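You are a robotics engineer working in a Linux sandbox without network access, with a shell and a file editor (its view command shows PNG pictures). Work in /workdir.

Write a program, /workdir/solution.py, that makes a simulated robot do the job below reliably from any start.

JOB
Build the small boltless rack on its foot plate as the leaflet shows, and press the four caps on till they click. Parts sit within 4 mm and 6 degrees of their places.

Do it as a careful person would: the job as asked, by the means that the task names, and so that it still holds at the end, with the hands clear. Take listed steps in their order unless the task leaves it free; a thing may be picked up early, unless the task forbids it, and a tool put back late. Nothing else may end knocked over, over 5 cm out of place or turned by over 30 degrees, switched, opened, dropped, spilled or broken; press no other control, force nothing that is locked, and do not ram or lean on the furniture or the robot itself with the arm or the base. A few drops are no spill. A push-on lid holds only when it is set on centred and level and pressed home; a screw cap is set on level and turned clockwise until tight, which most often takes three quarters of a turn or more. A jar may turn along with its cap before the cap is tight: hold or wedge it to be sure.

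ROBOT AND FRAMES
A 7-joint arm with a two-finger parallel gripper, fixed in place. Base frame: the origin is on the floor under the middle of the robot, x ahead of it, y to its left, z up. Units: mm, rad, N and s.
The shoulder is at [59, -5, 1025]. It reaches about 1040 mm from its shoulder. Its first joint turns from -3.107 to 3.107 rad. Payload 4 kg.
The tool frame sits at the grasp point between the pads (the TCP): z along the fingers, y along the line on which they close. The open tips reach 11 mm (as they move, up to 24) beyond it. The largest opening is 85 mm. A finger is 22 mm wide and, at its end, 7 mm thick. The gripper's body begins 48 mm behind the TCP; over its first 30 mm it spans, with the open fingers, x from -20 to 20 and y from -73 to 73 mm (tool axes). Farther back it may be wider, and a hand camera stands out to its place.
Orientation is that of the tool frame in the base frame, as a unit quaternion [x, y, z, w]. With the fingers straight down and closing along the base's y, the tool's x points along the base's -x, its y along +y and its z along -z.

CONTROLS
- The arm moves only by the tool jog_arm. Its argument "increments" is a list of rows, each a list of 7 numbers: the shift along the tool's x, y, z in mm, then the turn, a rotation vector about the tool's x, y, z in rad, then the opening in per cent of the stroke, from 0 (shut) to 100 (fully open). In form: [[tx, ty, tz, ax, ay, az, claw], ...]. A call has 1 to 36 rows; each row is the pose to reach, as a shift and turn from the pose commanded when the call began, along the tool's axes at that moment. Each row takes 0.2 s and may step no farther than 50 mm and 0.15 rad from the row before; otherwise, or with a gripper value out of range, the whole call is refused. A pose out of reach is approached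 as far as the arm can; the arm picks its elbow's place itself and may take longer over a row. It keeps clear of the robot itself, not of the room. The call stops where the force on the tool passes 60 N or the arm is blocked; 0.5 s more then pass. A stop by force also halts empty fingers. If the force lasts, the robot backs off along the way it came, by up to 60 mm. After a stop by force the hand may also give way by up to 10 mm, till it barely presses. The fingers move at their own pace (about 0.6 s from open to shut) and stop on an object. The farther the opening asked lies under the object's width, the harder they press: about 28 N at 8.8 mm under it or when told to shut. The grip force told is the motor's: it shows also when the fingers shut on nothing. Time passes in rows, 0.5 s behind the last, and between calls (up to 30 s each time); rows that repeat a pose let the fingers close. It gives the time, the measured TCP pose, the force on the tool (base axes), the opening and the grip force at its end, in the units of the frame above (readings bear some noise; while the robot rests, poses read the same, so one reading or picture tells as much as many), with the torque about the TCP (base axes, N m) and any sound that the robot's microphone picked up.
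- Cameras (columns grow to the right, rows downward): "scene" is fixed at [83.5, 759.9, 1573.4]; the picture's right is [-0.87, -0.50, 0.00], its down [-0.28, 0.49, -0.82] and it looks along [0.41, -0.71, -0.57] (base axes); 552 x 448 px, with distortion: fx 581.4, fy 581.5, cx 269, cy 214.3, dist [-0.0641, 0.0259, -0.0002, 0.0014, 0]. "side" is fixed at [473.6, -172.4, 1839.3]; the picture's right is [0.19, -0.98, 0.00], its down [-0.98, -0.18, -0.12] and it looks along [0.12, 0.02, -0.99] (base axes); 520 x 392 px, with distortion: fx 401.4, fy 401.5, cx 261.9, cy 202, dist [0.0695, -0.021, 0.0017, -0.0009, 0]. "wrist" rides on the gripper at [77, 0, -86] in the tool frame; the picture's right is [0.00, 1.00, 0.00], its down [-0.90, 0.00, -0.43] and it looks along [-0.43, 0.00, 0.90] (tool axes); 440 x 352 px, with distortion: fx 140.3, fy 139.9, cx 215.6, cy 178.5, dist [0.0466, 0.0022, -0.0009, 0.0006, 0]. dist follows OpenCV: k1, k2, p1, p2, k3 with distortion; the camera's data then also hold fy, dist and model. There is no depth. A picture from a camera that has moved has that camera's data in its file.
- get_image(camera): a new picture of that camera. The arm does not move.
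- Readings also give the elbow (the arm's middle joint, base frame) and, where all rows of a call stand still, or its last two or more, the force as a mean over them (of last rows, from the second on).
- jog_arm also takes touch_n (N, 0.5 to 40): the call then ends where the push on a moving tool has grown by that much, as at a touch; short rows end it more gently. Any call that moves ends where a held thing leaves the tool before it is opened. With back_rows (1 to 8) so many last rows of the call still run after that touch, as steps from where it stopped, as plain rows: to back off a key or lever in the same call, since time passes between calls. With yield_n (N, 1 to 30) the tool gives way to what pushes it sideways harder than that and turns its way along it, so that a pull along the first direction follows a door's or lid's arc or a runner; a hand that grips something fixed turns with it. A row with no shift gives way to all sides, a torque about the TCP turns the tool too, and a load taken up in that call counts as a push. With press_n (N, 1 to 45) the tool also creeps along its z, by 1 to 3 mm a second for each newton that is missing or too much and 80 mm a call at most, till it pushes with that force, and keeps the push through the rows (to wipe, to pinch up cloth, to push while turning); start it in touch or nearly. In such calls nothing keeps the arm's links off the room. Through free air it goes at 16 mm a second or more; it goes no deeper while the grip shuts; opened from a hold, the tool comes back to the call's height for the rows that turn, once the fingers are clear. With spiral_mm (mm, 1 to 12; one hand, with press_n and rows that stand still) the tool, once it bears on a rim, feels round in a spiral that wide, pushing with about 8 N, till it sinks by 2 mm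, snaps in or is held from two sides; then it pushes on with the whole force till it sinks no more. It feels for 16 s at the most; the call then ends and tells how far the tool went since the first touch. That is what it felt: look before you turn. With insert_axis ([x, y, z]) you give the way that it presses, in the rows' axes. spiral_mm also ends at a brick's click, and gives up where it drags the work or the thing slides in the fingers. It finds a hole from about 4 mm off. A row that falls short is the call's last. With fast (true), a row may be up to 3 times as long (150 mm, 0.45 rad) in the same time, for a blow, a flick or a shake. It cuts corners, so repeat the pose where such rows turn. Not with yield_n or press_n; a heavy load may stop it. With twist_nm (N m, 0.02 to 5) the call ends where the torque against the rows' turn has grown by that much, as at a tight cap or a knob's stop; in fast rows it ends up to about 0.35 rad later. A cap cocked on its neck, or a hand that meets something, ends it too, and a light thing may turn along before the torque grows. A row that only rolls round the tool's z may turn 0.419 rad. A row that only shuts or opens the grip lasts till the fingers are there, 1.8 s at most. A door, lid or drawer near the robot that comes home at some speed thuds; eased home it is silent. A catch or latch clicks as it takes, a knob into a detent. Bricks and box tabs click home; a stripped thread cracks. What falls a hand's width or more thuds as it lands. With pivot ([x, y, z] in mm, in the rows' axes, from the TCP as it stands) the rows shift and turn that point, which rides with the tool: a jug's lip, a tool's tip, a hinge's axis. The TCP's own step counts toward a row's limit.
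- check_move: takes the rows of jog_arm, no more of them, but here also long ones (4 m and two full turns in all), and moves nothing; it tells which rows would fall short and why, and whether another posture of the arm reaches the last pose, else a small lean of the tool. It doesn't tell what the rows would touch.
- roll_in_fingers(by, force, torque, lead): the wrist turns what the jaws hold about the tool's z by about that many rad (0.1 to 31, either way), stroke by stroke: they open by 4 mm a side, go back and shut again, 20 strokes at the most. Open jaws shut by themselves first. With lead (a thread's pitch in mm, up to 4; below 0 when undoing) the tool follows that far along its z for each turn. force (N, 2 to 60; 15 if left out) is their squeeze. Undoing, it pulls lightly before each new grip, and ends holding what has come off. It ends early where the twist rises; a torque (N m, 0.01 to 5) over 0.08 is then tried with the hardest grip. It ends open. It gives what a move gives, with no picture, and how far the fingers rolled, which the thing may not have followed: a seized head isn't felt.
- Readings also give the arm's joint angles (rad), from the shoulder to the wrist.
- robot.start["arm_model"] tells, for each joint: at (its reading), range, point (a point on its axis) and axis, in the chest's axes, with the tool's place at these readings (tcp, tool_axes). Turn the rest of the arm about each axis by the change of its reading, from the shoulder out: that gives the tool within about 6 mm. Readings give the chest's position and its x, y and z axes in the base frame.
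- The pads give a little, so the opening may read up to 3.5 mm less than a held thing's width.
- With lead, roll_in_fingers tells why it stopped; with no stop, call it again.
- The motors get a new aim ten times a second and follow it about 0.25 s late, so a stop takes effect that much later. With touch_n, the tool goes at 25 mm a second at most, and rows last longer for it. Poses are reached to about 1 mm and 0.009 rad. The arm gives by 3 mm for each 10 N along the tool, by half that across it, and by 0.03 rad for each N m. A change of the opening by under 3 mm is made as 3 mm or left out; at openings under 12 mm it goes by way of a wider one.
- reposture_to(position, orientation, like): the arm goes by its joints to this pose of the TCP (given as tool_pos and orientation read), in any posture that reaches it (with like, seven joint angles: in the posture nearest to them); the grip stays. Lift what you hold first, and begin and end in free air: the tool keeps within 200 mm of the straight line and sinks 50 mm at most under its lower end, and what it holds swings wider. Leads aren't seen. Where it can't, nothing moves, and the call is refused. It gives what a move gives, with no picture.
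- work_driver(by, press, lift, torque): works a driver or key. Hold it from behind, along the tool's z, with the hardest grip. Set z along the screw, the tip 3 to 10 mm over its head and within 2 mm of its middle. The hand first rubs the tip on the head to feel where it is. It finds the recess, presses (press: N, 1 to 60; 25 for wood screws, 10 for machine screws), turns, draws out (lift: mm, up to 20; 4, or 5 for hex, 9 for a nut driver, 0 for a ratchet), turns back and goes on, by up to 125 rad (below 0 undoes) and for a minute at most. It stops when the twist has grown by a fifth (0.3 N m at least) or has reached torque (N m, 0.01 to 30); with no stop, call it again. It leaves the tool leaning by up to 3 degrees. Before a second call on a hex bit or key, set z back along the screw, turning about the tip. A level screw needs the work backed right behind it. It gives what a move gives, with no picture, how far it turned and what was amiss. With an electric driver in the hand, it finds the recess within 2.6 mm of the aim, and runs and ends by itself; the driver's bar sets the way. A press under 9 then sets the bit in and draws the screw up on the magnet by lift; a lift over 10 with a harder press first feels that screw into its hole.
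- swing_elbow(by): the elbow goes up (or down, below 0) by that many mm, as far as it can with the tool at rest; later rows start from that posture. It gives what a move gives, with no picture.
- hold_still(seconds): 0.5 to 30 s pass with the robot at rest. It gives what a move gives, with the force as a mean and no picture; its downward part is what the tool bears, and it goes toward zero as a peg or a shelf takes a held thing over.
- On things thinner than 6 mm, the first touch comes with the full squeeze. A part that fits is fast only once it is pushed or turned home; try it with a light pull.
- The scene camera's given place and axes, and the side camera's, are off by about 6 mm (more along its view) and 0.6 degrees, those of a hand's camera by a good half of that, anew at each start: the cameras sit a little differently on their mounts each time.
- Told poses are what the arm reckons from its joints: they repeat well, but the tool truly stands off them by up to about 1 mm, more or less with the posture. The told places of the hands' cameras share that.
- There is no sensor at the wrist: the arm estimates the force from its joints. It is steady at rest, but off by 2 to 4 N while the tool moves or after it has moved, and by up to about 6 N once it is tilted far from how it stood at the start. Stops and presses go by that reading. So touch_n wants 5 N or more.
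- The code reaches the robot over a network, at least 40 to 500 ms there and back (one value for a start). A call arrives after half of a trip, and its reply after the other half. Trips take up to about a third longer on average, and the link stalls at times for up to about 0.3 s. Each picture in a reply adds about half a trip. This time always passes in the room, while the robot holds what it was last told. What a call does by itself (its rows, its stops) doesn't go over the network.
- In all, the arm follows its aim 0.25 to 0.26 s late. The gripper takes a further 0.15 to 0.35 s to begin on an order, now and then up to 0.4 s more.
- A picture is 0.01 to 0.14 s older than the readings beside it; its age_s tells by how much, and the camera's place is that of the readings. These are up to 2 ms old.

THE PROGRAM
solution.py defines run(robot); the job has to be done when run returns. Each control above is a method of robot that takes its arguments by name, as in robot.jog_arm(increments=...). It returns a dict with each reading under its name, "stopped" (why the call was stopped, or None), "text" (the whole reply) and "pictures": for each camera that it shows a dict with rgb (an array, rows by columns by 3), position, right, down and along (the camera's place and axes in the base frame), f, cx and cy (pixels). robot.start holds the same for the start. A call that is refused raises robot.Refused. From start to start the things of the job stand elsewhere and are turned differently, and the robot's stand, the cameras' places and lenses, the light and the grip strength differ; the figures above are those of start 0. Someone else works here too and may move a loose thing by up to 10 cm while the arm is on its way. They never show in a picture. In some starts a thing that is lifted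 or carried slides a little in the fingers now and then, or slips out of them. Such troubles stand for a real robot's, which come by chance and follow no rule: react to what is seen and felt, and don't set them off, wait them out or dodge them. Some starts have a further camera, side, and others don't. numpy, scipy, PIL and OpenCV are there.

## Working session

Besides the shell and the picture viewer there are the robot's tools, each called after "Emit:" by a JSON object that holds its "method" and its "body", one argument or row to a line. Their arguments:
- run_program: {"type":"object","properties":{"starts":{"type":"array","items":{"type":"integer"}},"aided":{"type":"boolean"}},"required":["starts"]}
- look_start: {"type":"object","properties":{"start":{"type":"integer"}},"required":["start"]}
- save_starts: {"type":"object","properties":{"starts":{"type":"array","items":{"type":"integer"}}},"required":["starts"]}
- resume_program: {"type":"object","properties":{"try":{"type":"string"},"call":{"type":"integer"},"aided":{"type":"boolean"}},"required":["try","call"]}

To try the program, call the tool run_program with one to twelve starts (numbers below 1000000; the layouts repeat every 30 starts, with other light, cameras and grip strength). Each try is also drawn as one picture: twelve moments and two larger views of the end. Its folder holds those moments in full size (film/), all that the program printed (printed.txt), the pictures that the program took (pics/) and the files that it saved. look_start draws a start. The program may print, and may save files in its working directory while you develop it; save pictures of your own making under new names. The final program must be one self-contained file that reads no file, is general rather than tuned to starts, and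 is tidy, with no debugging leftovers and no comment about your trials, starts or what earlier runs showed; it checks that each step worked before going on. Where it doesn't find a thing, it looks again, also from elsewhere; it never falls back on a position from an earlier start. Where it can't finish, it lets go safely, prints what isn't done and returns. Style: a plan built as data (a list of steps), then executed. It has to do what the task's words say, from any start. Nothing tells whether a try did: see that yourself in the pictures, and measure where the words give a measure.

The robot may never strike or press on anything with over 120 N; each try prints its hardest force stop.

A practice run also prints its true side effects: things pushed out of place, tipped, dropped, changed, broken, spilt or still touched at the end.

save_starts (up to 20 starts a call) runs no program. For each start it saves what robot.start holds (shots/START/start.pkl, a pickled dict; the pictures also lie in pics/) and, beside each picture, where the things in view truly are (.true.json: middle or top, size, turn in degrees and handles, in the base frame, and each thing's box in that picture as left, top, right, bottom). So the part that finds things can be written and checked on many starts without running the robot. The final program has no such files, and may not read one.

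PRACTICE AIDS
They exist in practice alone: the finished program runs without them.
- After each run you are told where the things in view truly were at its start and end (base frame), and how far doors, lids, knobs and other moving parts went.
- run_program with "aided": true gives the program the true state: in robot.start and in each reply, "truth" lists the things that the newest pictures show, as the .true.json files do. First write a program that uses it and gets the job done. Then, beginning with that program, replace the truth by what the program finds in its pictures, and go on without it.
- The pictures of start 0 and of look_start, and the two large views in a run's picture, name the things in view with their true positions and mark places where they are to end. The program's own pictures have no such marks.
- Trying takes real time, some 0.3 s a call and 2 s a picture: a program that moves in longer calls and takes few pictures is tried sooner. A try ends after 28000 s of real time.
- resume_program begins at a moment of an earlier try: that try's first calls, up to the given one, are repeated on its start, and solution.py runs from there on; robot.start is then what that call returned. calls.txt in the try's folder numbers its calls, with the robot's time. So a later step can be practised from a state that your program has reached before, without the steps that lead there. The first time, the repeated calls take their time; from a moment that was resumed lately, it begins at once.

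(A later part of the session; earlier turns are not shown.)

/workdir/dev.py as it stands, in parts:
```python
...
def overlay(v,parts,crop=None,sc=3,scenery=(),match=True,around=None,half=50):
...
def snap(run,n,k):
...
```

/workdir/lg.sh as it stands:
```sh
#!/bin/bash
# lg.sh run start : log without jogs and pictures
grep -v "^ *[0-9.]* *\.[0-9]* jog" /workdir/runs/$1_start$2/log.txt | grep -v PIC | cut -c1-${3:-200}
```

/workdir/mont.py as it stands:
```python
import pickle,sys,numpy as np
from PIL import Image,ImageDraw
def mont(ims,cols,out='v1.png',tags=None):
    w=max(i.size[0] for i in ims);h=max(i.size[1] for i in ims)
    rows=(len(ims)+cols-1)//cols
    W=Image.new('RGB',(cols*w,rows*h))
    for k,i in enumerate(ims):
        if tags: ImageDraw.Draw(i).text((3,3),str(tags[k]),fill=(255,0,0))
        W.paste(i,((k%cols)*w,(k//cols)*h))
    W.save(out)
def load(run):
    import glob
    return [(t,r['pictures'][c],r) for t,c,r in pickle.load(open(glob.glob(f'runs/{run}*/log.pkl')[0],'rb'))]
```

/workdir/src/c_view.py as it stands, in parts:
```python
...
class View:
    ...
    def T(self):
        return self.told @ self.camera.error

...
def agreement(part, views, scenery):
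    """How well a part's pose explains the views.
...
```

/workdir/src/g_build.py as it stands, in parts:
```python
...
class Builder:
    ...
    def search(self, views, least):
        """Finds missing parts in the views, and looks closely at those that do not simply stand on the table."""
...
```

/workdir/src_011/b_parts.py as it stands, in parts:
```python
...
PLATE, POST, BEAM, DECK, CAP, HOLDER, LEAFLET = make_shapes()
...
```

Emit:
{"method": "run_program", "body": {
  "starts": [12,17,18,22,24,26,27,28],
  "aided": true
}}

```text
start 12: the program ran to its end; ended at 973 s after 366 calls; force stops 0; side effects: none; picture: runs/012_start12/film.png
truly, at the start (base frame, mm): rack foot plate middle [488.0, -216.0, 761.0], turned -109.0 degrees; rack post middle [353.0, 38.0, 820.0], turned 128.0 degrees; rack post middle [679.0, -251.0, 820.0], turned 55.0 degrees; rack post middle [489.0, -4.0, 820.0], turned -108.0 degrees; rack post middle [701.0, 13.0, 756.0], turned -177.0 degrees; rack beam middle [475.0, -507.0, 752.0], turned -85.0 degrees; rack beam middle [402.0, -543.0, 752.0], turned -79.0 degrees; rack deck middle [635.0, -585.0, 758.0], turned -27.0 degrees; post cap middle [745.0, 145.0, 748.0], turned -51.0 degrees; post cap middle [420.0, 47.0, 748.0], turned -128.0 degrees; post cap middle [645.0, -46.0, 748.0], turned 92.0 degrees; post cap middle [611.0, 188.0, 748.0], turned -95.0 degrees; post holder middle [558.0, 56.0, 760.0], turned -87.0 degrees; rack leaflet middle [889.0, -147.0, 873.0], turned -86.0 degrees
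truly, at the end (base frame, mm): rack foot plate middle [488.0, -216.0, 761.0], turned -109.0 degrees; rack post middle [584.0, -122.0, 832.0], turned 71.0 degrees; rack post middle [392.0, -310.0, 832.0], turned 71.0 degrees; rack post middle [506.0, -349.0, 832.0], turned -109.0 degrees; rack post middle [470.0, -83.0, 832.0], turned 71.0 degrees; rack beam middle [432.0, -197.0, 863.0], turned -109.0 degrees; rack beam middle [545.0, -235.0, 863.0], turned -109.0 degrees; rack deck middle [489.0, -216.0, 885.0], turned 71.0 degrees; post cap middle [392.0, -309.0, 908.0], turned -109.0 degrees; post cap middle [470.0, -83.0, 909.0], turned 160.0 degrees; post cap middle [506.0, -348.0, 909.0], turned 71.0 degrees; post cap middle [584.0, -122.0, 909.0], turned -110.0 degrees; post holder middle [558.0, 56.0, 760.0], turned -87.0 degrees
lay the deck on: the deck is not where it was
The rack is built and its four caps have clicked home.

start 17: the program ran to its end; ended at 2219 s after 776 calls; force stops 0; side effects: none; picture: runs/012_start17/film.png
truly, at the start (base frame, mm): rack foot plate middle [628.0, -135.0, 761.0], turned -179.0 degrees; rack post middle [476.0, 9.0, 820.0], turned -99.0 degrees; rack post middle [765.0, 35.0, 750.0], turned 16.0 degrees; rack post middle [685.0, -15.0, 756.0], turned -28.0 degrees; rack post middle [577.0, 273.0, 820.0], turned 2.0 degrees; rack beam middle [637.0, -290.0, 752.0], turned -169.0 degrees; rack beam middle [470.0, -368.0, 752.0], turned 108.0 degrees; rack deck middle [682.0, -519.0, 758.0], turned 70.0 degrees; post cap middle [498.0, 259.0, 748.0], turned -67.0 degrees; post cap middle [433.0, -22.0, 748.0], turned 6.0 degrees; post cap middle [463.0, 112.0, 748.0], turned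 -54.0 degrees; post cap middle [781.0, 181.0, 748.0], turned 52.0 degrees
truly, at the end (base frame, mm): rack foot plate middle [628.0, -135.0, 761.0], turned -179.0 degrees; rack post middle [747.0, -74.0, 832.0], turned -179.0 degrees; rack post middle [509.0, -196.0, 832.0], turned -179.0 degrees; rack post middle [508.0, -76.0, 832.0], turned -179.0 degrees; rack post middle [748.0, -194.0, 832.0], turned 1.0 degrees; rack beam middle [627.0, -76.0, 863.0], turned -179.0 degrees; rack beam middle [629.0, -196.0, 863.0], turned -179.0 degrees; rack deck middle [628.0, -136.0, 885.0], turned 1.0 degrees; post cap middle [635.0, 19.0, 753.0], turned -74.0 degrees; post cap middle [509.0, -196.0, 908.0], turned -89.0 degrees; post cap middle [746.0, -74.0, 908.0], turned 179.0 degrees; post cap middle [748.0, -194.0, 908.0], turned 0.0 degrees; post holder middle [588.0, 114.0, 760.0], turned -114.0 degrees
stand post 4: the post does not sit at its place
stand post 4: the post does not sit at its place
stand post 4: the post does not sit at its place
set cap 1 on: the part fell out of the fingers
set cap 1 on: the cap does not sit at its place
set cap 4 on: no cap can be reached
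set cap 4 on: no cap can be reached
set cap 4 on: no cap can be reached
set cap 4 on: no cap can be reached
set cap 4 on: no cap can be reached
Not done: set cap 4 on, press cap 4 home

start 18: the program ran to its end; ended at 1155 s after 391 calls; force stops 0; side effects: none; picture: runs/012_start18/film.png
truly, at the start (base frame, mm): rack foot plate middle [543.0, -145.0, 761.0], turned -156.0 degrees; rack post middle [408.0, 269.0, 820.0], turned -82.0 degrees; rack post middle [494.0, -4.0, 750.0], turned 89.0 degrees; rack post middle [688.0, 59.0, 820.0], turned 179.0 degrees; rack post middle [385.0, 162.0, 820.0], turned -159.0 degrees; rack beam middle [471.0, -430.0, 752.0], turned 86.0 degrees; rack beam middle [375.0, -420.0, 752.0], turned -88.0 degrees; rack deck middle [631.0, -512.0, 758.0], turned 130.0 degrees; post cap middle [502.0, 299.0, 748.0], turned 92.0 degrees; post cap middle [394.0, 35.0, 748.0], turned -118.0 degrees; post cap middle [574.0, 255.0, 748.0], turned 33.0 degrees; post cap middle [753.0, 216.0, 748.0], turned 82.0 degrees; post holder middle [605.0, 84.0, 760.0], turned -85.0 degrees
truly, at the end (base frame, mm): rack foot plate middle [543.0, -145.0, 761.0], turned -156.0 degrees; rack post middle [677.0, -151.0, 832.0], turned -157.0 degrees; rack post middle [409.0, -138.0, 832.0], turned -156.0 degrees; rack post middle [628.0, -42.0, 832.0], turned 24.0 degrees; rack post middle [458.0, -248.0, 832.0], turned 24.0 degrees; rack beam middle [519.0, -90.0, 863.0], turned -156.0 degrees; rack beam middle [567.0, -199.0, 863.0], turned 24.0 degrees; rack deck middle [543.0, -144.0, 885.0], turned -156.0 degrees; post cap middle [628.0, -42.0, 908.0], turned 114.0 degrees; post cap middle [409.0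, -138.0, 908.0], turned 114.0 degrees; post cap middle [677.0, -151.0, 908.0], turned 23.0 degrees; post cap middle [458.0, -248.0, 908.0], turned 24.0 degrees; post holder middle [605.0, 84.0, 760.0], turned -85.0 degrees
stand post 2: the post is not where it was
lay the deck on: the deck is not where it was
The rack is built and its four caps have clicked home.

start 22: the program ran to its end; ended at 1484 s after 523 calls; force stops 0; side effects: none; picture: runs/012_start22/film.png
truly, at the start (base frame, mm): rack foot plate middle [768.0, -156.0, 761.0], turned 84.0 degrees; rack post middle [537.0, 96.0, 820.0], turned -134.0 degrees; rack post middle [559.0, 14.0, 820.0], turned -50.0 degrees; rack post middle [678.0, 255.0, 820.0], turned 36.0 degrees; rack post middle [634.0, 72.0, 750.0], turned 139.0 degrees; rack beam middle [517.0, -349.0, 752.0], turned 88.0 degrees; rack beam middle [592.0, -428.0, 752.0], turned -90.0 degrees; rack deck middle [787.0, -515.0, 758.0], turned -51.0 degrees; post cap middle [768.0, 333.0, 748.0], turned -71.0 degrees; post cap middle [614.0, 217.0, 748.0], turned -16.0 degrees; post cap middle [588.0, 168.0, 748.0], turned 97.0 degrees; post cap middle [661.0, 62.0, 748.0], turned 39.0 degrees
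truly, at the end (base frame, mm): rack foot plate middle [768.0, -156.0, 761.0], turned 84.0 degrees; rack post middle [814.0, -281.0, 832.0], turned 84.0 degrees; rack post middle [840.0, -43.0, 832.0], turned -96.0 degrees; rack post middle [721.0, -30.0, 832.0], turned 84.0 degrees; rack post middle [695.0, -268.0, 832.0], turned 84.0 degrees; rack beam middle [827.0, -162.0, 863.0], turned -96.0 degrees; rack beam middle [709.0, -150.0, 863.0], turned -96.0 degrees; rack deck middle [768.0, -155.0, 885.0], turned -96.0 degrees; post cap middle [840.0, -44.0, 908.0], turned -96.0 degrees; post cap middle [695.0, -268.0, 908.0], turned -95.0 degrees; post cap middle [721.0, -30.0, 908.0], turned 84.0 degrees; post cap middle [814.0, -281.0, 908.0], turned 84.0 degrees
stand post 2: the post would not go in
stand post 3: the post is not where it was
The rack is built and its four caps have clicked home.

start 24: the program ran to its end; ended at 820 s after 300 calls; force stops 0; side effects: none; picture: runs/012_start24/film.png
truly, at the start (base frame, mm): rack foot plate middle [563.0, -185.0, 761.0], turned 93.0 degrees; rack post middle [665.0, -38.0, 750.0], turned 2.0 degrees; rack post middle [536.0, 79.0, 820.0], turned -179.0 degrees; rack post middle [368.0, 1.0, 820.0], turned 3.0 degrees; rack post middle [451.0, 228.0, 820.0], turned 137.0 degrees; rack beam middle [496.0, -558.0, 752.0], turned -94.0 degrees; rack beam middle [407.0, -409.0, 752.0], turned -111.0 degrees; rack deck middle [635.0, -524.0, 758.0], turned -105.0 degrees; post cap middle [370.0, 155.0, 748.0], turned 108.0 degrees; post cap middle [381.0, -85.0, 748.0], turned 100.0 degrees; post cap middle [476.0, 111.0, 748.0], turned -17.0 degrees; post cap middle [406.0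, -189.0, 748.0], turned -119.0 degrees
truly, at the end (base frame, mm): rack foot plate middle [563.0, -185.0, 761.0], turned 93.0 degrees; rack post middle [496.0, -68.0, 832.0], turned 93.0 degrees; rack post middle [616.0, -62.0, 832.0], turned 93.0 degrees; rack post middle [509.0, -308.0, 832.0], turned 93.0 degrees; rack post middle [629.0, -301.0, 832.0], turned 93.0 degrees; rack beam middle [503.0, -188.0, 863.0], turned -87.0 degrees; rack beam middle [623.0, -182.0, 863.0], turned -87.0 degrees; rack deck middle [564.0, -185.0, 885.0], turned -87.0 degrees; post cap middle [616.0, -63.0, 908.0], turned 93.0 degrees; post cap middle [509.0, -308.0, 908.0], turned 93.0 degrees; post cap middle [629.0, -301.0, 909.0], turned 93.0 degrees; post cap middle [496.0, -68.0, 909.0], turned 3.0 degrees; post holder middle [663.0, 116.0, 760.0], turned -100.0 degrees
The rack is built and its four caps have clicked home.

start 26: the program ran to its end; ended at 885 s after 295 calls; force stops 0; side effects: none; picture: runs/012_start26/film.png
truly, at the start (base frame, mm): rack foot plate middle [567.0, -184.0, 761.0], turned 79.0 degrees; rack post middle [492.0, 74.0, 820.0], turned -12.0 degrees; rack post middle [395.0, -42.0, 820.0], turned 7.0 degrees; rack post middle [582.0, 212.0, 820.0], turned 61.0 degrees; rack post middle [651.0, 54.0, 836.0], turned -128.0 degrees; rack beam middle [546.0, -524.0, 752.0], turned 122.0 degrees; rack beam middle [407.0, -509.0, 752.0], turned -98.0 degrees; rack deck middle [798.0, -523.0, 758.0], turned 120.0 degrees; post cap middle [398.0, 187.0, 748.0], turned 120.0 degrees; post cap middle [437.0, 39.0, 748.0], turned 62.0 degrees; post cap middle [521.0, 251.0, 748.0], turned 84.0 degrees; post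 cap middle [381.0, -94.0, 748.0], turned -31.0 degrees; post holder middle [599.0, 71.0, 760.0], turned -97.0 degrees
truly, at the end (base frame, mm): rack foot plate middle [567.0, -184.0, 761.0], turned 79.0 degrees; rack post middle [486.0, -291.0, 832.0], turned -101.0 degrees; rack post middle [531.0, -55.0, 832.0], turned 79.0 degrees; rack post middle [649.0, -78.0, 832.0], turned 79.0 degrees; rack post middle [604.0, -313.0, 832.0], turned -101.0 degrees; rack beam middle [509.0, -173.0, 863.0], turned 79.0 degrees; rack beam middle [626.0, -196.0, 863.0], turned -101.0 degrees; rack deck middle [569.0, -184.0, 885.0], turned 79.0 degrees; post cap middle [648.0, -78.0, 908.0], turned 169.0 degrees; post cap middle [486.0, -291.0, 909.0], turned -11.0 degrees; post cap middle [604.0, -313.0, 908.0], turned 80.0 degrees; post cap middle [531.0, -56.0, 909.0], turned -101.0 degrees; post holder middle [599.0, 71.0, 760.0], turned -97.0 degrees
The rack is built and its four caps have clicked home.

start 27: the program ran to its end; ended at 883 s after 299 calls; force stops 0; side effects: none; picture: runs/012_start27/film.png
truly, at the start (base frame, mm): rack foot plate middle [736.0, -172.0, 761.0], turned 97.0 degrees; rack post middle [566.0, 108.0, 820.0], turned -64.0 degrees; rack post middle [874.0, -133.0, 820.0], turned 115.0 degrees; rack post middle [655.0, 38.0, 820.0], turned -83.0 degrees; rack post middle [773.0, 229.0, 820.0], turned -171.0 degrees; rack beam middle [588.0, -479.0, 752.0], turned -104.0 degrees; rack beam middle [553.0, -203.0, 752.0], turned -76.0 degrees; rack deck middle [795.0, -479.0, 758.0], turned 25.0 degrees; post cap middle [701.0, 27.0, 748.0], turned 61.0 degrees; post cap middle [634.0, 121.0, 748.0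], turned 165.0 degrees; post cap middle [561.0, -20.0, 748.0], turned -165.0 degrees; post cap middle [596.0, 196.0, 748.0], turned -2.0 degrees; post holder middle [773.0, 130.0, 760.0], turned -90.0 degrees
truly, at the end (base frame, mm): rack foot plate middle [736.0, -172.0, 761.0], turned 97.0 degrees; rack post middle [690.0, -298.0, 832.0], turned -83.0 degrees; rack post middle [809.0, -284.0, 832.0], turned 97.0 degrees; rack post middle [781.0, -46.0, 832.0], turned -83.0 degrees; rack post middle [662.0, -61.0, 832.0], turned 97.0 degrees; rack beam middle [795.0, -165.0, 863.0], turned -83.0 degrees; rack beam middle [677.0, -180.0, 863.0], turned -83.0 degrees; rack deck middle [736.0, -173.0, 885.0], turned 97.0 degrees; post cap middle [690.0, -298.0, 908.0], turned 97.0 degrees; post cap middle [809.0, -284.0, 908.0], turned 97.0 degrees; post cap middle [662.0, -61.0, 908.0], turned -173.0 degrees; post cap middle [782.0, -46.0, 909.0], turned -84.0 degrees
The rack is built and its four caps have clicked home.

start 28: the program ran to its end; ended at 1065 s after 403 calls; force stops 0; side effects: none; picture: runs/012_start28/film.png
truly, at the start (base frame, mm): rack foot plate middle [527.0, 167.0, 761.0], turned -49.0 degrees; rack post middle [341.0, 578.0, 820.0], turned 164.0 degrees; rack post middle [645.0, 352.0, 820.0], turned -40.0 degrees; rack post middle [455.0, 404.0, 820.0], turned 44.0 degrees; rack post middle [250.0, 264.0, 820.0], turned -158.0 degrees; rack beam middle [734.0, -84.0, 752.0], turned -49.0 degrees; rack beam middle [719.0, -138.0, 752.0], turned -44.0 degrees; rack deck middle [867.0, -7.0, 758.0], turned 142.0 degrees; post cap middle [249.0, 464.0, 748.0], turned 155.0 degrees; post cap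 middle [566.0, 637.0, 748.0], turned 163.0 degrees; post cap middle [452.0, 57.0, 748.0], turned 62.0 degrees; post cap middle [635.0, 279.0, 748.0], turned -51.0 degrees; post holder middle [366.0, 370.0, 760.0], turned -37.0 degrees
truly, at the end (base frame, mm): rack foot plate middle [527.0, 167.0, 761.0], turned -49.0 degrees; rack post middle [652.0, 117.0, 832.0], turned 131.0 degrees; rack post middle [404.0, 218.0, 832.0], turned -49.0 degrees; rack post middle [494.0, 297.0, 832.0], turned -49.0 degrees; rack post middle [561.0, 38.0, 832.0], turned 131.0 degrees; rack beam middle [483.0, 128.0, 863.0], turned -49.0 degrees; rack beam middle [573.0, 207.0, 863.0], turned -49.0 degrees; rack deck middle [528.0, 168.0, 885.0], turned 131.0 degrees; post cap middle [652.0, 117.0, 908.0], turned 132.0 degrees; post cap middle [404.0, 218.0, 908.0], turned -50.0 degrees; post cap middle [561.0, 38.0, 909.0], turned -138.0 degrees; post cap middle [494.0, 296.0, 908.0], turned -49.0 degrees
lay the deck on: the part fell out of the fingers
lay the deck on: the part fell out of the fingers
The rack is built and its four caps have clicked home.
```

```bash
cd /workdir; ./lg.sh 012 17 400 | grep -B9 -A3 "post does not sit" | grep -v "^--" | cut -c1-250 | head -44
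```

```text
 383.4   feel False left [0.2, 0.4, 0.3] [0.1, 0.0, -0.1]
 400.6   held post pre T[0.4, 0.3, -2.0] t0/0 y0 fit [-7.6, 0.3, -9.9] [0.0, 5.4, 0.0] [ 0.47  0.52 45.18  0.  ] post T[0.4, 0.0, 8.2] t0/5 y0
 400.6   rack foot [-0.2, -0.2] q0.71/87
 403.3   held post pre T[0.1, -0.4, 8.5] t5/0 y0 fit [-0.1, 0.1, 0.0] [0.0, 0.0, 0.0] [ 0.55  0.56 48.43  0.  ] post T[0.1, -0.5, 8.5] t5/0 y0
 403.3   rack foot [-0.1, 0.0] q0.72/85
 407.4   feel True left [0.4, -0.4, 24.9] [0.0, 0.2, -0.1]
 409.0   feel True left [0.7, -0.5, 25.0] [0.1, 0.3, -0.2]
 409.0   held post pre T[-0.8, -0.5, 8.1] t5/0 y0 fit [-0.0, 0.1, 0.0] [0.0, 0.0, 0.0] [ 0.35  0.55 41.49  0.  ] post T[-0.8, -0.6, 8.1] t5/0 y0
 425.1   rack foot [0.2, -0.8] q0.73/137 ; post [0.5, -0.3] q0.01/395
 425.1 TROUBLE the post does not sit at its place
 425.1 RECOVER None 27.2
 549.4 SURVEY cpu 14 cam [-2.61  2.73 -3.19] [-0.15  0.   -0.11] foot[629,-135,761] leaf[984,-89,837] post[589,114,760] deck[683,-518,758] beam[638,-290,752] beam[471,-368,752] post[748,-74,832] post[749,-195,832] post[508,-197,832] cap[434,-22,748] 
 549.4 PUT post (-1, 1)
 600.6   feel False left [-0.1, 0.4, 0.2] [-0.0, -0.0, -0.1]
 618.1   held post pre T[-4.6, 0.3, 28.2] t4/0 y-0 fit [-13.5, 0.5, -0.9] [0.1, 9.8, 0.0] [ 0.36  0.38 40.08  0.14] post T[-4.8, -0.2, 30.2] t4/10 y-0
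 618.1   rack foot [-0.5, 0.7] q0.70/88
 620.6   held post pre T[-10.3, -0.9, 29.4] t13/0 y0 fit [-12.5, -0.1, -1.3] [-0.1, 9.0, 0.0] [ 0.5   0.5  44.11  0.07] post T[-10.4, -1.0, 31.8] t13/9 y0
 620.6   rack foot [-0.1, -0.5] q0.79/85
 623.2   held post pre T[-14.8, -0.8, 29.5] t23/0 y0 fit [-10.4, 0.1, -0.9] [-0.1, 7.5, 0.0] [ 0.47  0.52 50.63  0.  ] post T[-14.9, -1.1, 31.1] t23/8 y0
 623.2   rack foot [-0.2, 0.1] q0.78/85
 632.1   feel False left [-0.1, 0.9, -0.3] [0.0, 0.3, -0.2]
 647.0   rack foot [0.4, -0.4] q0.65/136 ; post [0.3, -0.1] q0.04/394
 647.0 TROUBLE the post does not sit at its place
 647.0 RECOVER None 27.2
 765.4 SURVEY cpu 13 cam [-2.61  2.73 -3.19] [-0.15  0.   -0.11] foot[629,-135,761] leaf[985,-89,837] post[590,114,760] deck[683,-518,758] beam[638,-290,752] beam[471,-367,752] post[747,-75,832] post[748,-195,832] post[508,-197,832] cap[434,-22,748] 
 765.4 PUT post (-1, 1)
 818.8   feel False left [-0.7, -0.0, -0.1] [-0.2, 0.2, -0.1]
 836.3   held post pre T[0.1, -0.3, -1.5] t0/0 y0 fit [-7.8, 0.5, -9.8] [0.0, 5.7, 0.1] [ 0.43  0.51 46.78  0.  ] post T[-0.0, -0.7, 8.8] t0/6 y0
 836.3   rack foot [-1.0, -0.0] q0.71/87
 838.9   held post pre T[-0.9, 0.2, 8.3] t6/0 y-0 fit [-0.2, 0.2, 0.0] [0.1, 0.1, 0.0] [ 0.54  0.58 48.96  0.  ] post T[-0.8, 0.1, 8.3] t6/0 y-0
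 838.9   rack foot [-0.2, 0.2] q0.74/85
 842.9   feel True left [-0.2, -0.0, 24.9] [0.2, -0.2, -0.4]
 844.6   feel True left [-0.2, 0.2, 24.9] [0.0, -0.3, -0.0]
 844.6   held post pre T[-0.3, -0.2, 8.2] t6/0 y0 fit [0.0, 0.0, 0.0] [0.0, -0.0, 0.0] [ 0.33  0.52 42.14  0.  ] post T[-0.3, -0.2, 8.2] t6/0 y0
 860.7   rack foot [0.2, -0.8] q0.71/134 ; post [0.5, -0.6] q0.01/395
 860.7 TROUBLE the post does not sit at its place
 860.7 RECOVER None 27.2
 980.7 SURVEY cpu 12 cam [-2.61  2.73 -3.19] [-0.15  0.   -0.11] foot[629,-135,761] leaf[985,-89,837] post[590,114,760] deck[683,-518,758] beam[638,-290,752] beam[471,-367,752] post[746,-76,832] post[747,-196,832] post[506,-197,832] cap[434,-22,748] 
 980.7 PUT post (-1, 1)
```

```bash
cd /workdir; ./lg.sh 012 17 400 | sed -n '/PUT cap/,$p' | head -36 | cut -c1-400 | sed 's/cam \[.*post\[/post[/'
```

```text
1297.5 PUT cap (1, -1)
1297.5  TAKE [500. 258. 748.] contact [0.  0.  8.5] close 0 lean 11/11 roll 0.00 open 49.0 final
1311.7   confirm cap [0.4, -0.5, -0.0] [-0.0, -0.0, 0.6] [ 1.    0.93 48.12  0.08] T[-1.9, 1.0, -0.2] t0/0 y-1
1316.4   feel False left [-0.2, 0.2, -0.2] [0.2, -0.2, 0.2]
1325.8 TROUBLE the part fell out of the fingers
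1325.8 RECOVER cap 0.0
1445.0 SURVEY cpu 11 post[508,-76,831] cap[636,19,754]t90 beam[630,-195,863] beam[629,-75,863]
1445.0 PUT cap (1, -1)
1445.0  TAKE [783. 181. 748.] contact [0.  0.  8.5] close 0 lean 23/23 roll 0.00 open 49.0 final
1455.0   confirm cap [-1.2, -1.2, 0.0] [-0.0, 0.0, -0.7] [ 0.7   0.96 45.96  0.03] T[-0.5, 1.4, -0.3] t0/0 y0
1460.0   feel False left [0.5, 0.1, -1.0] [-0.1, 0.3, 0.1]
1471.8   held cap pre T[1.2, 0.5, 1.0] t0/0 y-0 fit [-1.7, -0.1, -1.4] [-0.2, 11.3, -0.1] [ 0.8  1.  26.   0. ] post T[1.2, 0.6, 2.6] t0/11 y-0
1471.8   rack foot [0.4, -0.4] q0.73/42 ; post [0.7, -0.6] q0.68/28
1474.3   held cap pre T[1.2, -0.0, 1.9] t11/0 y-0 fit [-0.0, -0.0, -0.0] [0.0, -0.0, -0.0] [ 0.93  1.   26.    0.  ] post T[1.3, -0.0, 1.9] t11/0 y-0
1474.3   rack foot [-0.4, 0.2] q0.61/31 ; post [-0.3, 0.3] q0.00/0
1477.4   feel True left [0.7, -0.5, 17.2] [-0.2, -0.4, -0.0]
1479.2   held cap pre T[0.6, 0.5, 2.3] t12/0 y-0 fit [0.1, -0.0, -0.0] [0.0, 0.0, -0.0] [ 0.93  1.   26.    0.  ] post T[0.5, 0.5, 2.3] t12/0 y0
1479.2   rack foot [0.0, -0.0] q0.59/31 ; post [0.1, 0.1] q0.00/0
1482.2   feel True left [0.2, -0.2, 17.3] [-0.0, -0.0, -0.2]
1488.0   feel True left [0.3, -0.3, 17.5] [0.1, -0.1, -0.1]
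1493.8   feel True left [-0.1, 0.1, 17.3] [-0.2, -0.4, 0.3]
1495.6   held cap pre T[0.5, -0.2, 2.7] t11/0 y-0 fit [0.0, -0.0, -0.0] [0.0, -0.0, 0.0] [ 0.91  1.   26.    0.  ] post T[0.5, -0.2, 2.7] t11/0 y-0
1495.6   rack foot [-0.1, -0.3] q0.49/31 ; post [-0.1, -0.3] q0.00/0
1500.4   feel True left [0.7, -0.2, 17.0] [-0.0, -0.3, -0.1]
1507.1   feel True left [0.1, -0.4, 7.7] [0.0, -0.3, -0.0]
1508.8   feel False left [0.7, -0.2, 7.7] [-0.0, -0.3, -0.1]
1508.8   held cap pre T[1.5, -0.0, 1.9] t11/0 y0 fit [0.0, -0.0, -0.0] [0.0, -0.0, -0.0] [ 0.94  1.   26.    0.  ] post T[1.4, 0.0, 1.9] t11/0 y0
1522.8   rack foot [0.0, 0.9] q0.55/118 ; cap [-0.8, 1.2] q0.29/115 ; post [-0.3, 0.6] q0.79/196
1522.8 TROUBLE the cap does not sit at its place
1522.8 RECOVER None 34.0
1614.4 SURVEY cpu 2 post[508,-76,831] cap[636,19,753]t90 beam[630,-195,863] beam[629,-75,863]
1614.4 PUT cap (1, -1)
1614.4  TAKE [ 748. -194.  913.] contact [0.  0.  8.5] close 1 lean 18/11 roll 0.00 open 49.0 final
1626.2   confirm cap [0.5, -0.3, 0.0] [0.0, -0.0, -0.9] [ 0.81  0.97 48.83  0.01] T[-1.2, -0.3, -0.3] t12/7 y0
1631.3   feel False left [0.6, -0.1, -0.6] [0.3, -0.4, 0.3]
1637.6   held cap pre T[-1.3, 0.6, 0.4] t4/0 y-0 fit [-0.1, 0.1, -0.0] [-0.0, 0.0, 0.0] [ 0.91  0.98 31.96  0.01] post T[-1.2, 0.5, 0.4] t4/0 y-0
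```

```bash
cd /workdir; grep -B1 -E "^ *(400.6|1471.8) +held" runs/012_start17/log.txt | grep PIC; grep -B1 -E "^ *(748.5) +held" runs/011_start13/log.txt | grep PIC; ./lg.sh 012 22 250 | grep -B50 "would not go in" | grep -E "TAKE|held|feel" | head -24
```

```text
 400.6   PIC 35
1471.8   PIC 150
 748.5   PIC 71
 141.7  TAKE [537.  96. 820.] contact [  0.   0. 148.] close 0 lean 34/34 roll 0.00 open 42.0 final
 156.9   feel False left [-0.3, 0.0, -0.4] [-0.0, 0.3, -0.3]
 174.6   held post pre T[-1.2, 0.7, 0.3] t1/0 y1 fit [0.9, 0.7, 0.0] [0.2, -0.2, -0.0] [  0.77   0.88 200.25   0.02] post T[-1.9, 0.4, 0.3] t1/1 y1
 181.8   feel False left [0.4, 0.0, 4.0] [-0.1, 0.1, 0.1]
 203.5  TAKE [678. 255. 820.] contact [  0.   0. 148.] close 0 lean 22/22 roll 0.00 open 42.0 final
 221.0   feel False left [0.4, -0.4, 0.4] [-0.0, 0.1, 0.1]
 235.2   held post pre T[-7.8, -1.1, -23.9] t9/1 y0 fit [-14.8, 1.6, -1.9] [0.6, 5.7, -0.0] [ 0.3   0.46 23.86  0.  ] post T[-0.9, -1.8, -21.6] t9/5 y0
 239.4   held post pre T[-6.8, -0.4, -17.4] t9/1 y-1 fit [4.8, -0.6, -3.7] [-0.2, -1.9, 0.0] [ 0.33  0.4  22.82  0.  ] post T[-9.0, -0.2, -13.6] t9/2 y-1
 243.5   held post pre T[-4.8, -1.9, -12.8] t9/0 y-1 fit [8.3, -0.9, 0.5] [-0.3, -3.2, 0.0] [ 0.26  0.46 40.65  0.  ] post T[-8.6, -1.5, -13.2] t9/3 y-1
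 247.6   feel True left [0.5, -1.5, 42.3] [-0.2, -0.4, -0.0]
 249.4   held post pre T[-5.6, -1.4, -7.4] t9/0 y0 fit [7.2, -0.8, 0.3] [-0.3, -2.6, 0.0] [ 0.38  0.49 53.63  0.  ] post T[-9.0, -1.0, -7.5] t9/3 y0
 251.8   held post pre T[-10.2, -0.7, -7.2] t12/0 y0 fit [-12.8, 1.4, -8.6] [0.5, 5.0, -0.0] [ 0.41  0.41 25.21  0.  ] post T[-4.3, -1.4, 1.8] t12/5 y0
 254.3   held post pre T[-4.4, -0.8, 0.9] t7/0 y0 fit [0.2, -0.0, -0.0] [-0.0, -0.1, -0.0] [ 0.19  0.41 25.43  0.  ] post T[-4.6, -0.7, 0.9] t7/0 y0
 258.3   feel True left [0.3, -0.4, 33.1] [-0.0, 0.1, -0.2]
 264.2   feel True left [0.4, -0.1, 33.1] [-0.1, -0.0, 0.3]
 269.9   feel True left [0.5, -0.7, 33.2] [0.2, -0.4, -0.4]
 271.8   held post pre T[-4.5, -0.6, 1.0] t7/0 y0 fit [0.1, -0.0, 0.0] [-0.0, -0.0, -0.0] [ 0.14  0.37 25.35  0.  ] post T[-4.6, -0.6, 1.0] t7/0 y0
 276.7   feel True left [1.0, -0.1, 33.1] [-0.0, 0.1, 0.4]
 282.5   feel True left [0.6, -0.4, 33.5] [-0.1, 0.0, -0.1]
 288.4   feel True left [0.5, -0.4, 33.0] [-0.0, -0.1, -0.1]
 294.2   feel True left [0.2, -0.3, 33.1] [-0.0, -0.1, -0.1]
 296.1   held post pre T[-5.4, -0.5, 2.0] t8/0 y0 fit [0.2, -0.0, -0.0] [-0.0, -0.0, 0.0] [ 0.15  0.4  25.42  0.  ] post T[-5.5, -0.5, 2.0] t8/0 y0
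 300.8   feel True left [0.1, 0.3, 33.3] [-0.1, -0.1, -0.0]
 306.6   feel True left [1.1, -0.1, 33.2] [-0.0, -0.0, 0.0]
```

```bash
cd /workdir; grep -B1 -E "^ *(235.2) +held" runs/012_start22/log.txt | grep PIC; cat > t1.py <<'E'
exec(open('/workdir/dev.py').read())
ims=[]
for run,n,k in (('012',17,35),('012',17,150),('011',13,71),('012',22,int(sys.argv[1]))):
    v,parts,held,s=snap(run,n,k)
    ims.append(overlay(v,[held],crop=(120,60,320,280),sc=4,scenery=parts))
    print(k,np.round(agreement(held,[v],parts),2))
mont(ims,2)
E
python t1.py $(grep -B1 -E "^ *(235.2) +held" runs/012_start22/log.txt | grep PIC | awk '{print $3}')
```

```text
 235.2   PIC 22
35 [ 0.24  0.5  42.63  0.  ]
150 [ 0.4   0.98 29.54  0.  ]
71 [ 0.89  0.95 35.96  0.04]
22 [ 0.09  0.31 49.82  0.  ]
```

View /workdir/v1.png

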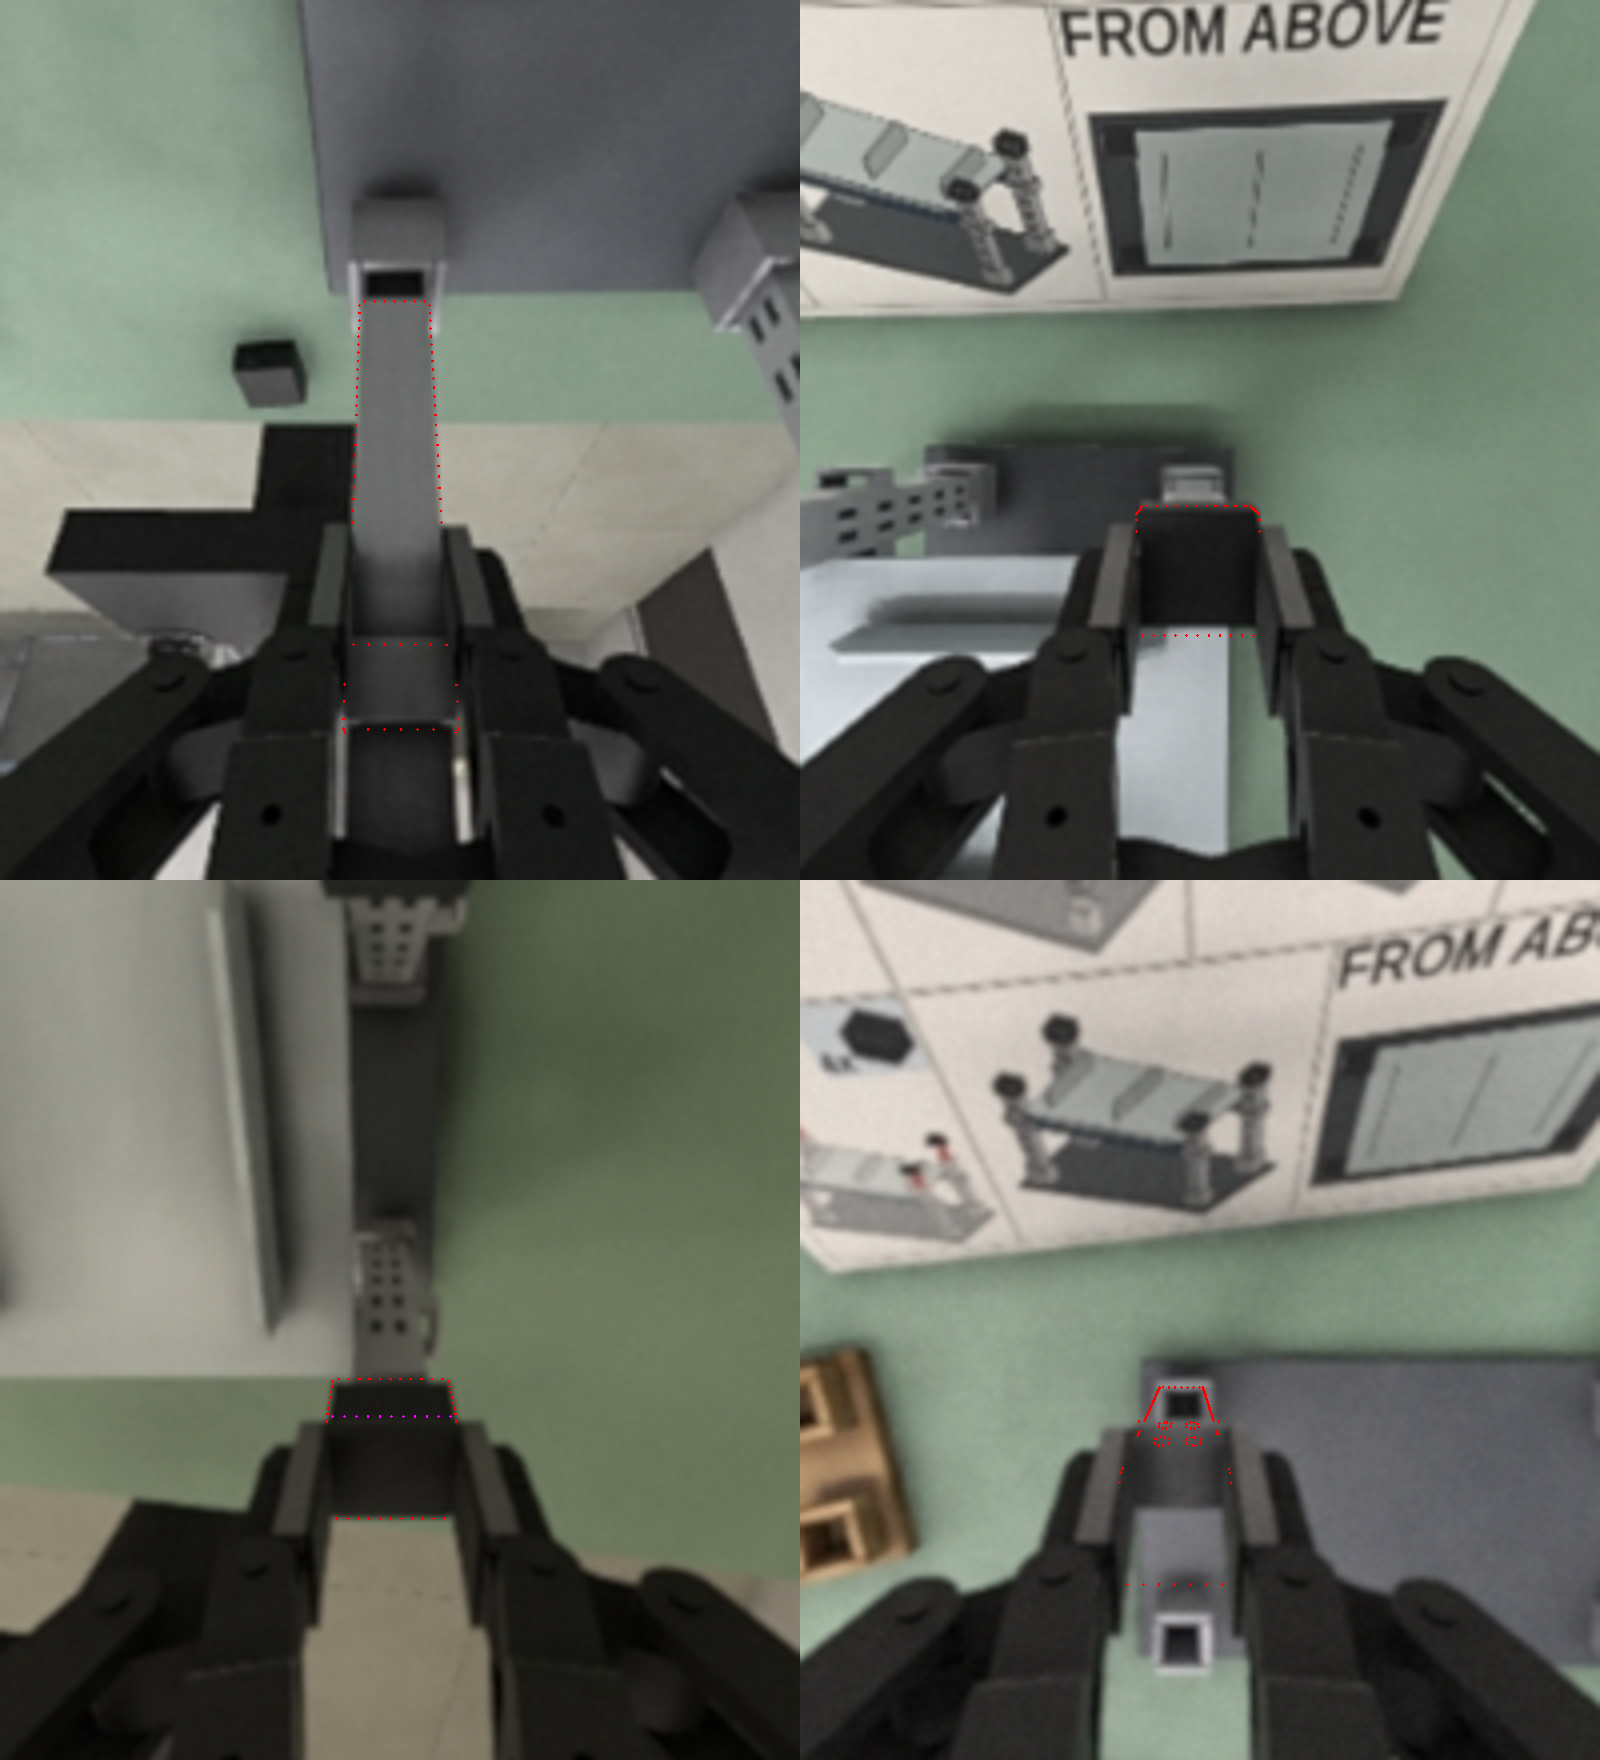

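```bash
cd /workdir; cat > mkheld.py <<'E'
import glob,re,pickle
out=[]
for f in sorted(glob.glob('runs/01[0-9]_start*/log.txt')):
    run,n=re.match(r'runs/(\d+)_start(\d+)',f).groups(); pic=None; fresh=False
    for l in open(f):
        if ' TAKE' in l: fresh=True; take=l
        if 'PIC' in l: pic=int(l.split()[-1])
        m=re.search(r'held (\w+) pre T\[(.*?)\] t(\d+)/(\d+)',l)
        if m and fresh:
            fresh=False; d=[float(x) for x in m[2].split(',')]
            out.append((run,int(n),pic,m[1],d,int(m[3])-int(m[4]),'final' in take,re.search(r'lean (\S+)',take)[1]))
pickle.dump(out,open('/tmp/held.pkl','wb'))
import numpy as np
print(len(out))
for o in out:
    if np.abs(o[4]).max()>2.5 or abs(o[5])>2: print(o)
E
python mkheld.py
```

```text
226
('010', 1, 21, 'post', [0.1, 0.7, -3.7], 0, True, '0/0')
('010', 1, 34, 'beam', [-3.3, 0.3, 3.6], 0, True, '23/23')
('010', 11, 13, 'post', [-0.0, 0.4, -2.6], 0, True, '23/22')
('010', 11, 21, 'post', [-0.7, -0.2, -4.5], 0, True, '0/0')
('011', 13, 31, 'post', [-2.9, 3.6, 0.5], 4, False, '34/56')
('011', 13, 88, 'cap', [-1.3, 0.9, -1.1], 4, True, '5/11')
('011', 22, 17, 'post', [1.6, 0.0, -17.8], 0, True, '34/34')
('011', 25, 19, 'post', [-0.1, -0.3, -4.1], 0, True, '0/0')
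('011', 25, 42, 'deck', [-0.3, -0.3, -3.1], 0, True, '34/34')
('011', 5, 23, 'post', [0.3, 0.3, -8.6], 0, True, '0/0')
('011', 5, 45, 'post', [-0.8, 0.0, -2.6], 0, True, '11/11')
('012', 17, 28, 'post', [0.4, -2.8, -3.9], 2, True, '34/56')
('012', 17, 58, 'post', [11.5, -20.8, 3.3], 0, False, '3/27')
('012', 17, 60, 'post', [-4.6, 0.3, 28.2], 4, True, '52/34')
('012', 17, 108, 'post', [2.7, -4.5, -3.7], 1, False, '2/27')
('012', 17, 110, 'post', [-0.3, -0.0, -4.7], 0, True, '52/34')
('012', 17, 173, 'cap', [-1.3, 0.6, 0.4], 4, True, '18/11')
('012', 22, 22, 'post', [-7.8, -1.1, -23.9], 8, True, '22/22')
('012', 22, 55, 'post', [0.3, -0.2, 2.9], 1, False, '34/56')
('012', 26, 45, 'deck', [1.4, 0.3, -4.2], 2, True, '22/23')
('012', 28, 45, 'beam', [0.3, 0.3, -2.7], 0, True, '0/0')
('012', 28, 104, 'cap', [2.0, -0.8, -0.5], 3, True, '34/34')
```

```bash
cd /workdir; ./lg.sh 012 17 500 | sed -n '/549.4 SURVEY/,/600.6/p' | sed 's/cam \[.*cap\[/cap[/'; grep -E "^ *5[45][0-9]\.[0-9] +PIC|^ *56[0-9]\.[0-9] +PIC" runs/012_start17/log.txt; cat > t1.py <<'E'
exec(open('/workdir/dev.py').read())
ims=[]
for k in (55,56,57,58):
    v,parts,held,s=snap('012',17,k)
    posts=[p for p in parts if p.shape is POST and abs(p.T[2,2])<.9]
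    print(k,[(x['centre'],x['yaw'],x['tilt']) for x in s['truth'] if x['name']=='rack post' and x['tilt']>10],[p.centre for p in posts])
    ims.append(overlay(v,posts,sc=2,scenery=parts))
mont(ims,2)
E
python t1.py
```

```text
 549.4 SURVEY cpu 14 cap[464,112,748] post[442,-76,775]t109
 549.4 PUT post (-1, 1)
 549.4  TAKE [442. -76. 775.] contact [ 0.  0. 80.] close 1 lean 3/27 roll 0.00 open 42.0 stopover [480. 489. 750.]
 555.7   confirm post [0.9, -0.5, -0.0] [0.0, 0.0, -0.1] [ 0.67  0.86 95.13  0.  ] T[-21.8, 6.3, -6.9] t109/109 y0
 559.8   feel False left [-1.1, -0.2, 0.0] [0.2, 0.4, -0.1]
 576.6   held post pre T[11.5, -20.8, 3.3] t85/85 y5 fit [0.8, 0.5, -0.0] [-0.0, 0.0, -0.3] [  0.37   0.74 100.46   0.18] post T[11.1, -21.1, 3.3] t85/85 y6
 583.2   feel False left [0.5, 0.5, 1.0] [0.2, -0.1, 0.1]
 587.5  TAKE [520. 420. 756.] contact [ 0.  0. 80.] close 1 lean 52/34 roll 0.00 open 42.0 final
 595.1   confirm post [-2.7, 5.0, -0.0] [0.0, 0.0, 1.0] [ 0.62  0.78 95.53  0.22] T[13.6, -25.7, -0.4] t85/85 y0
 600.6   feel False left [-0.1, 0.4, 0.2] [-0.0, -0.0, -0.1]
 544.2   PIC 55
 549.4   PIC 56
 555.7   PIC 57
55 [([421.0, -70.0, 768.0], -16.0, 109)] [array([442.42, -76.05, 774.83])]
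56 [([421.0, -70.0, 768.0], -16.0, 109)] [array([442.42, -76.05, 774.83])]
57 [([421.0, -70.0, 768.0], -16.0, 109)] [array([441.91, -76.02, 774.89])]
58 [([531.0, 399.0, 784.0], -52.0, 85)] [array([519.52, 419.81, 780.71])]
```

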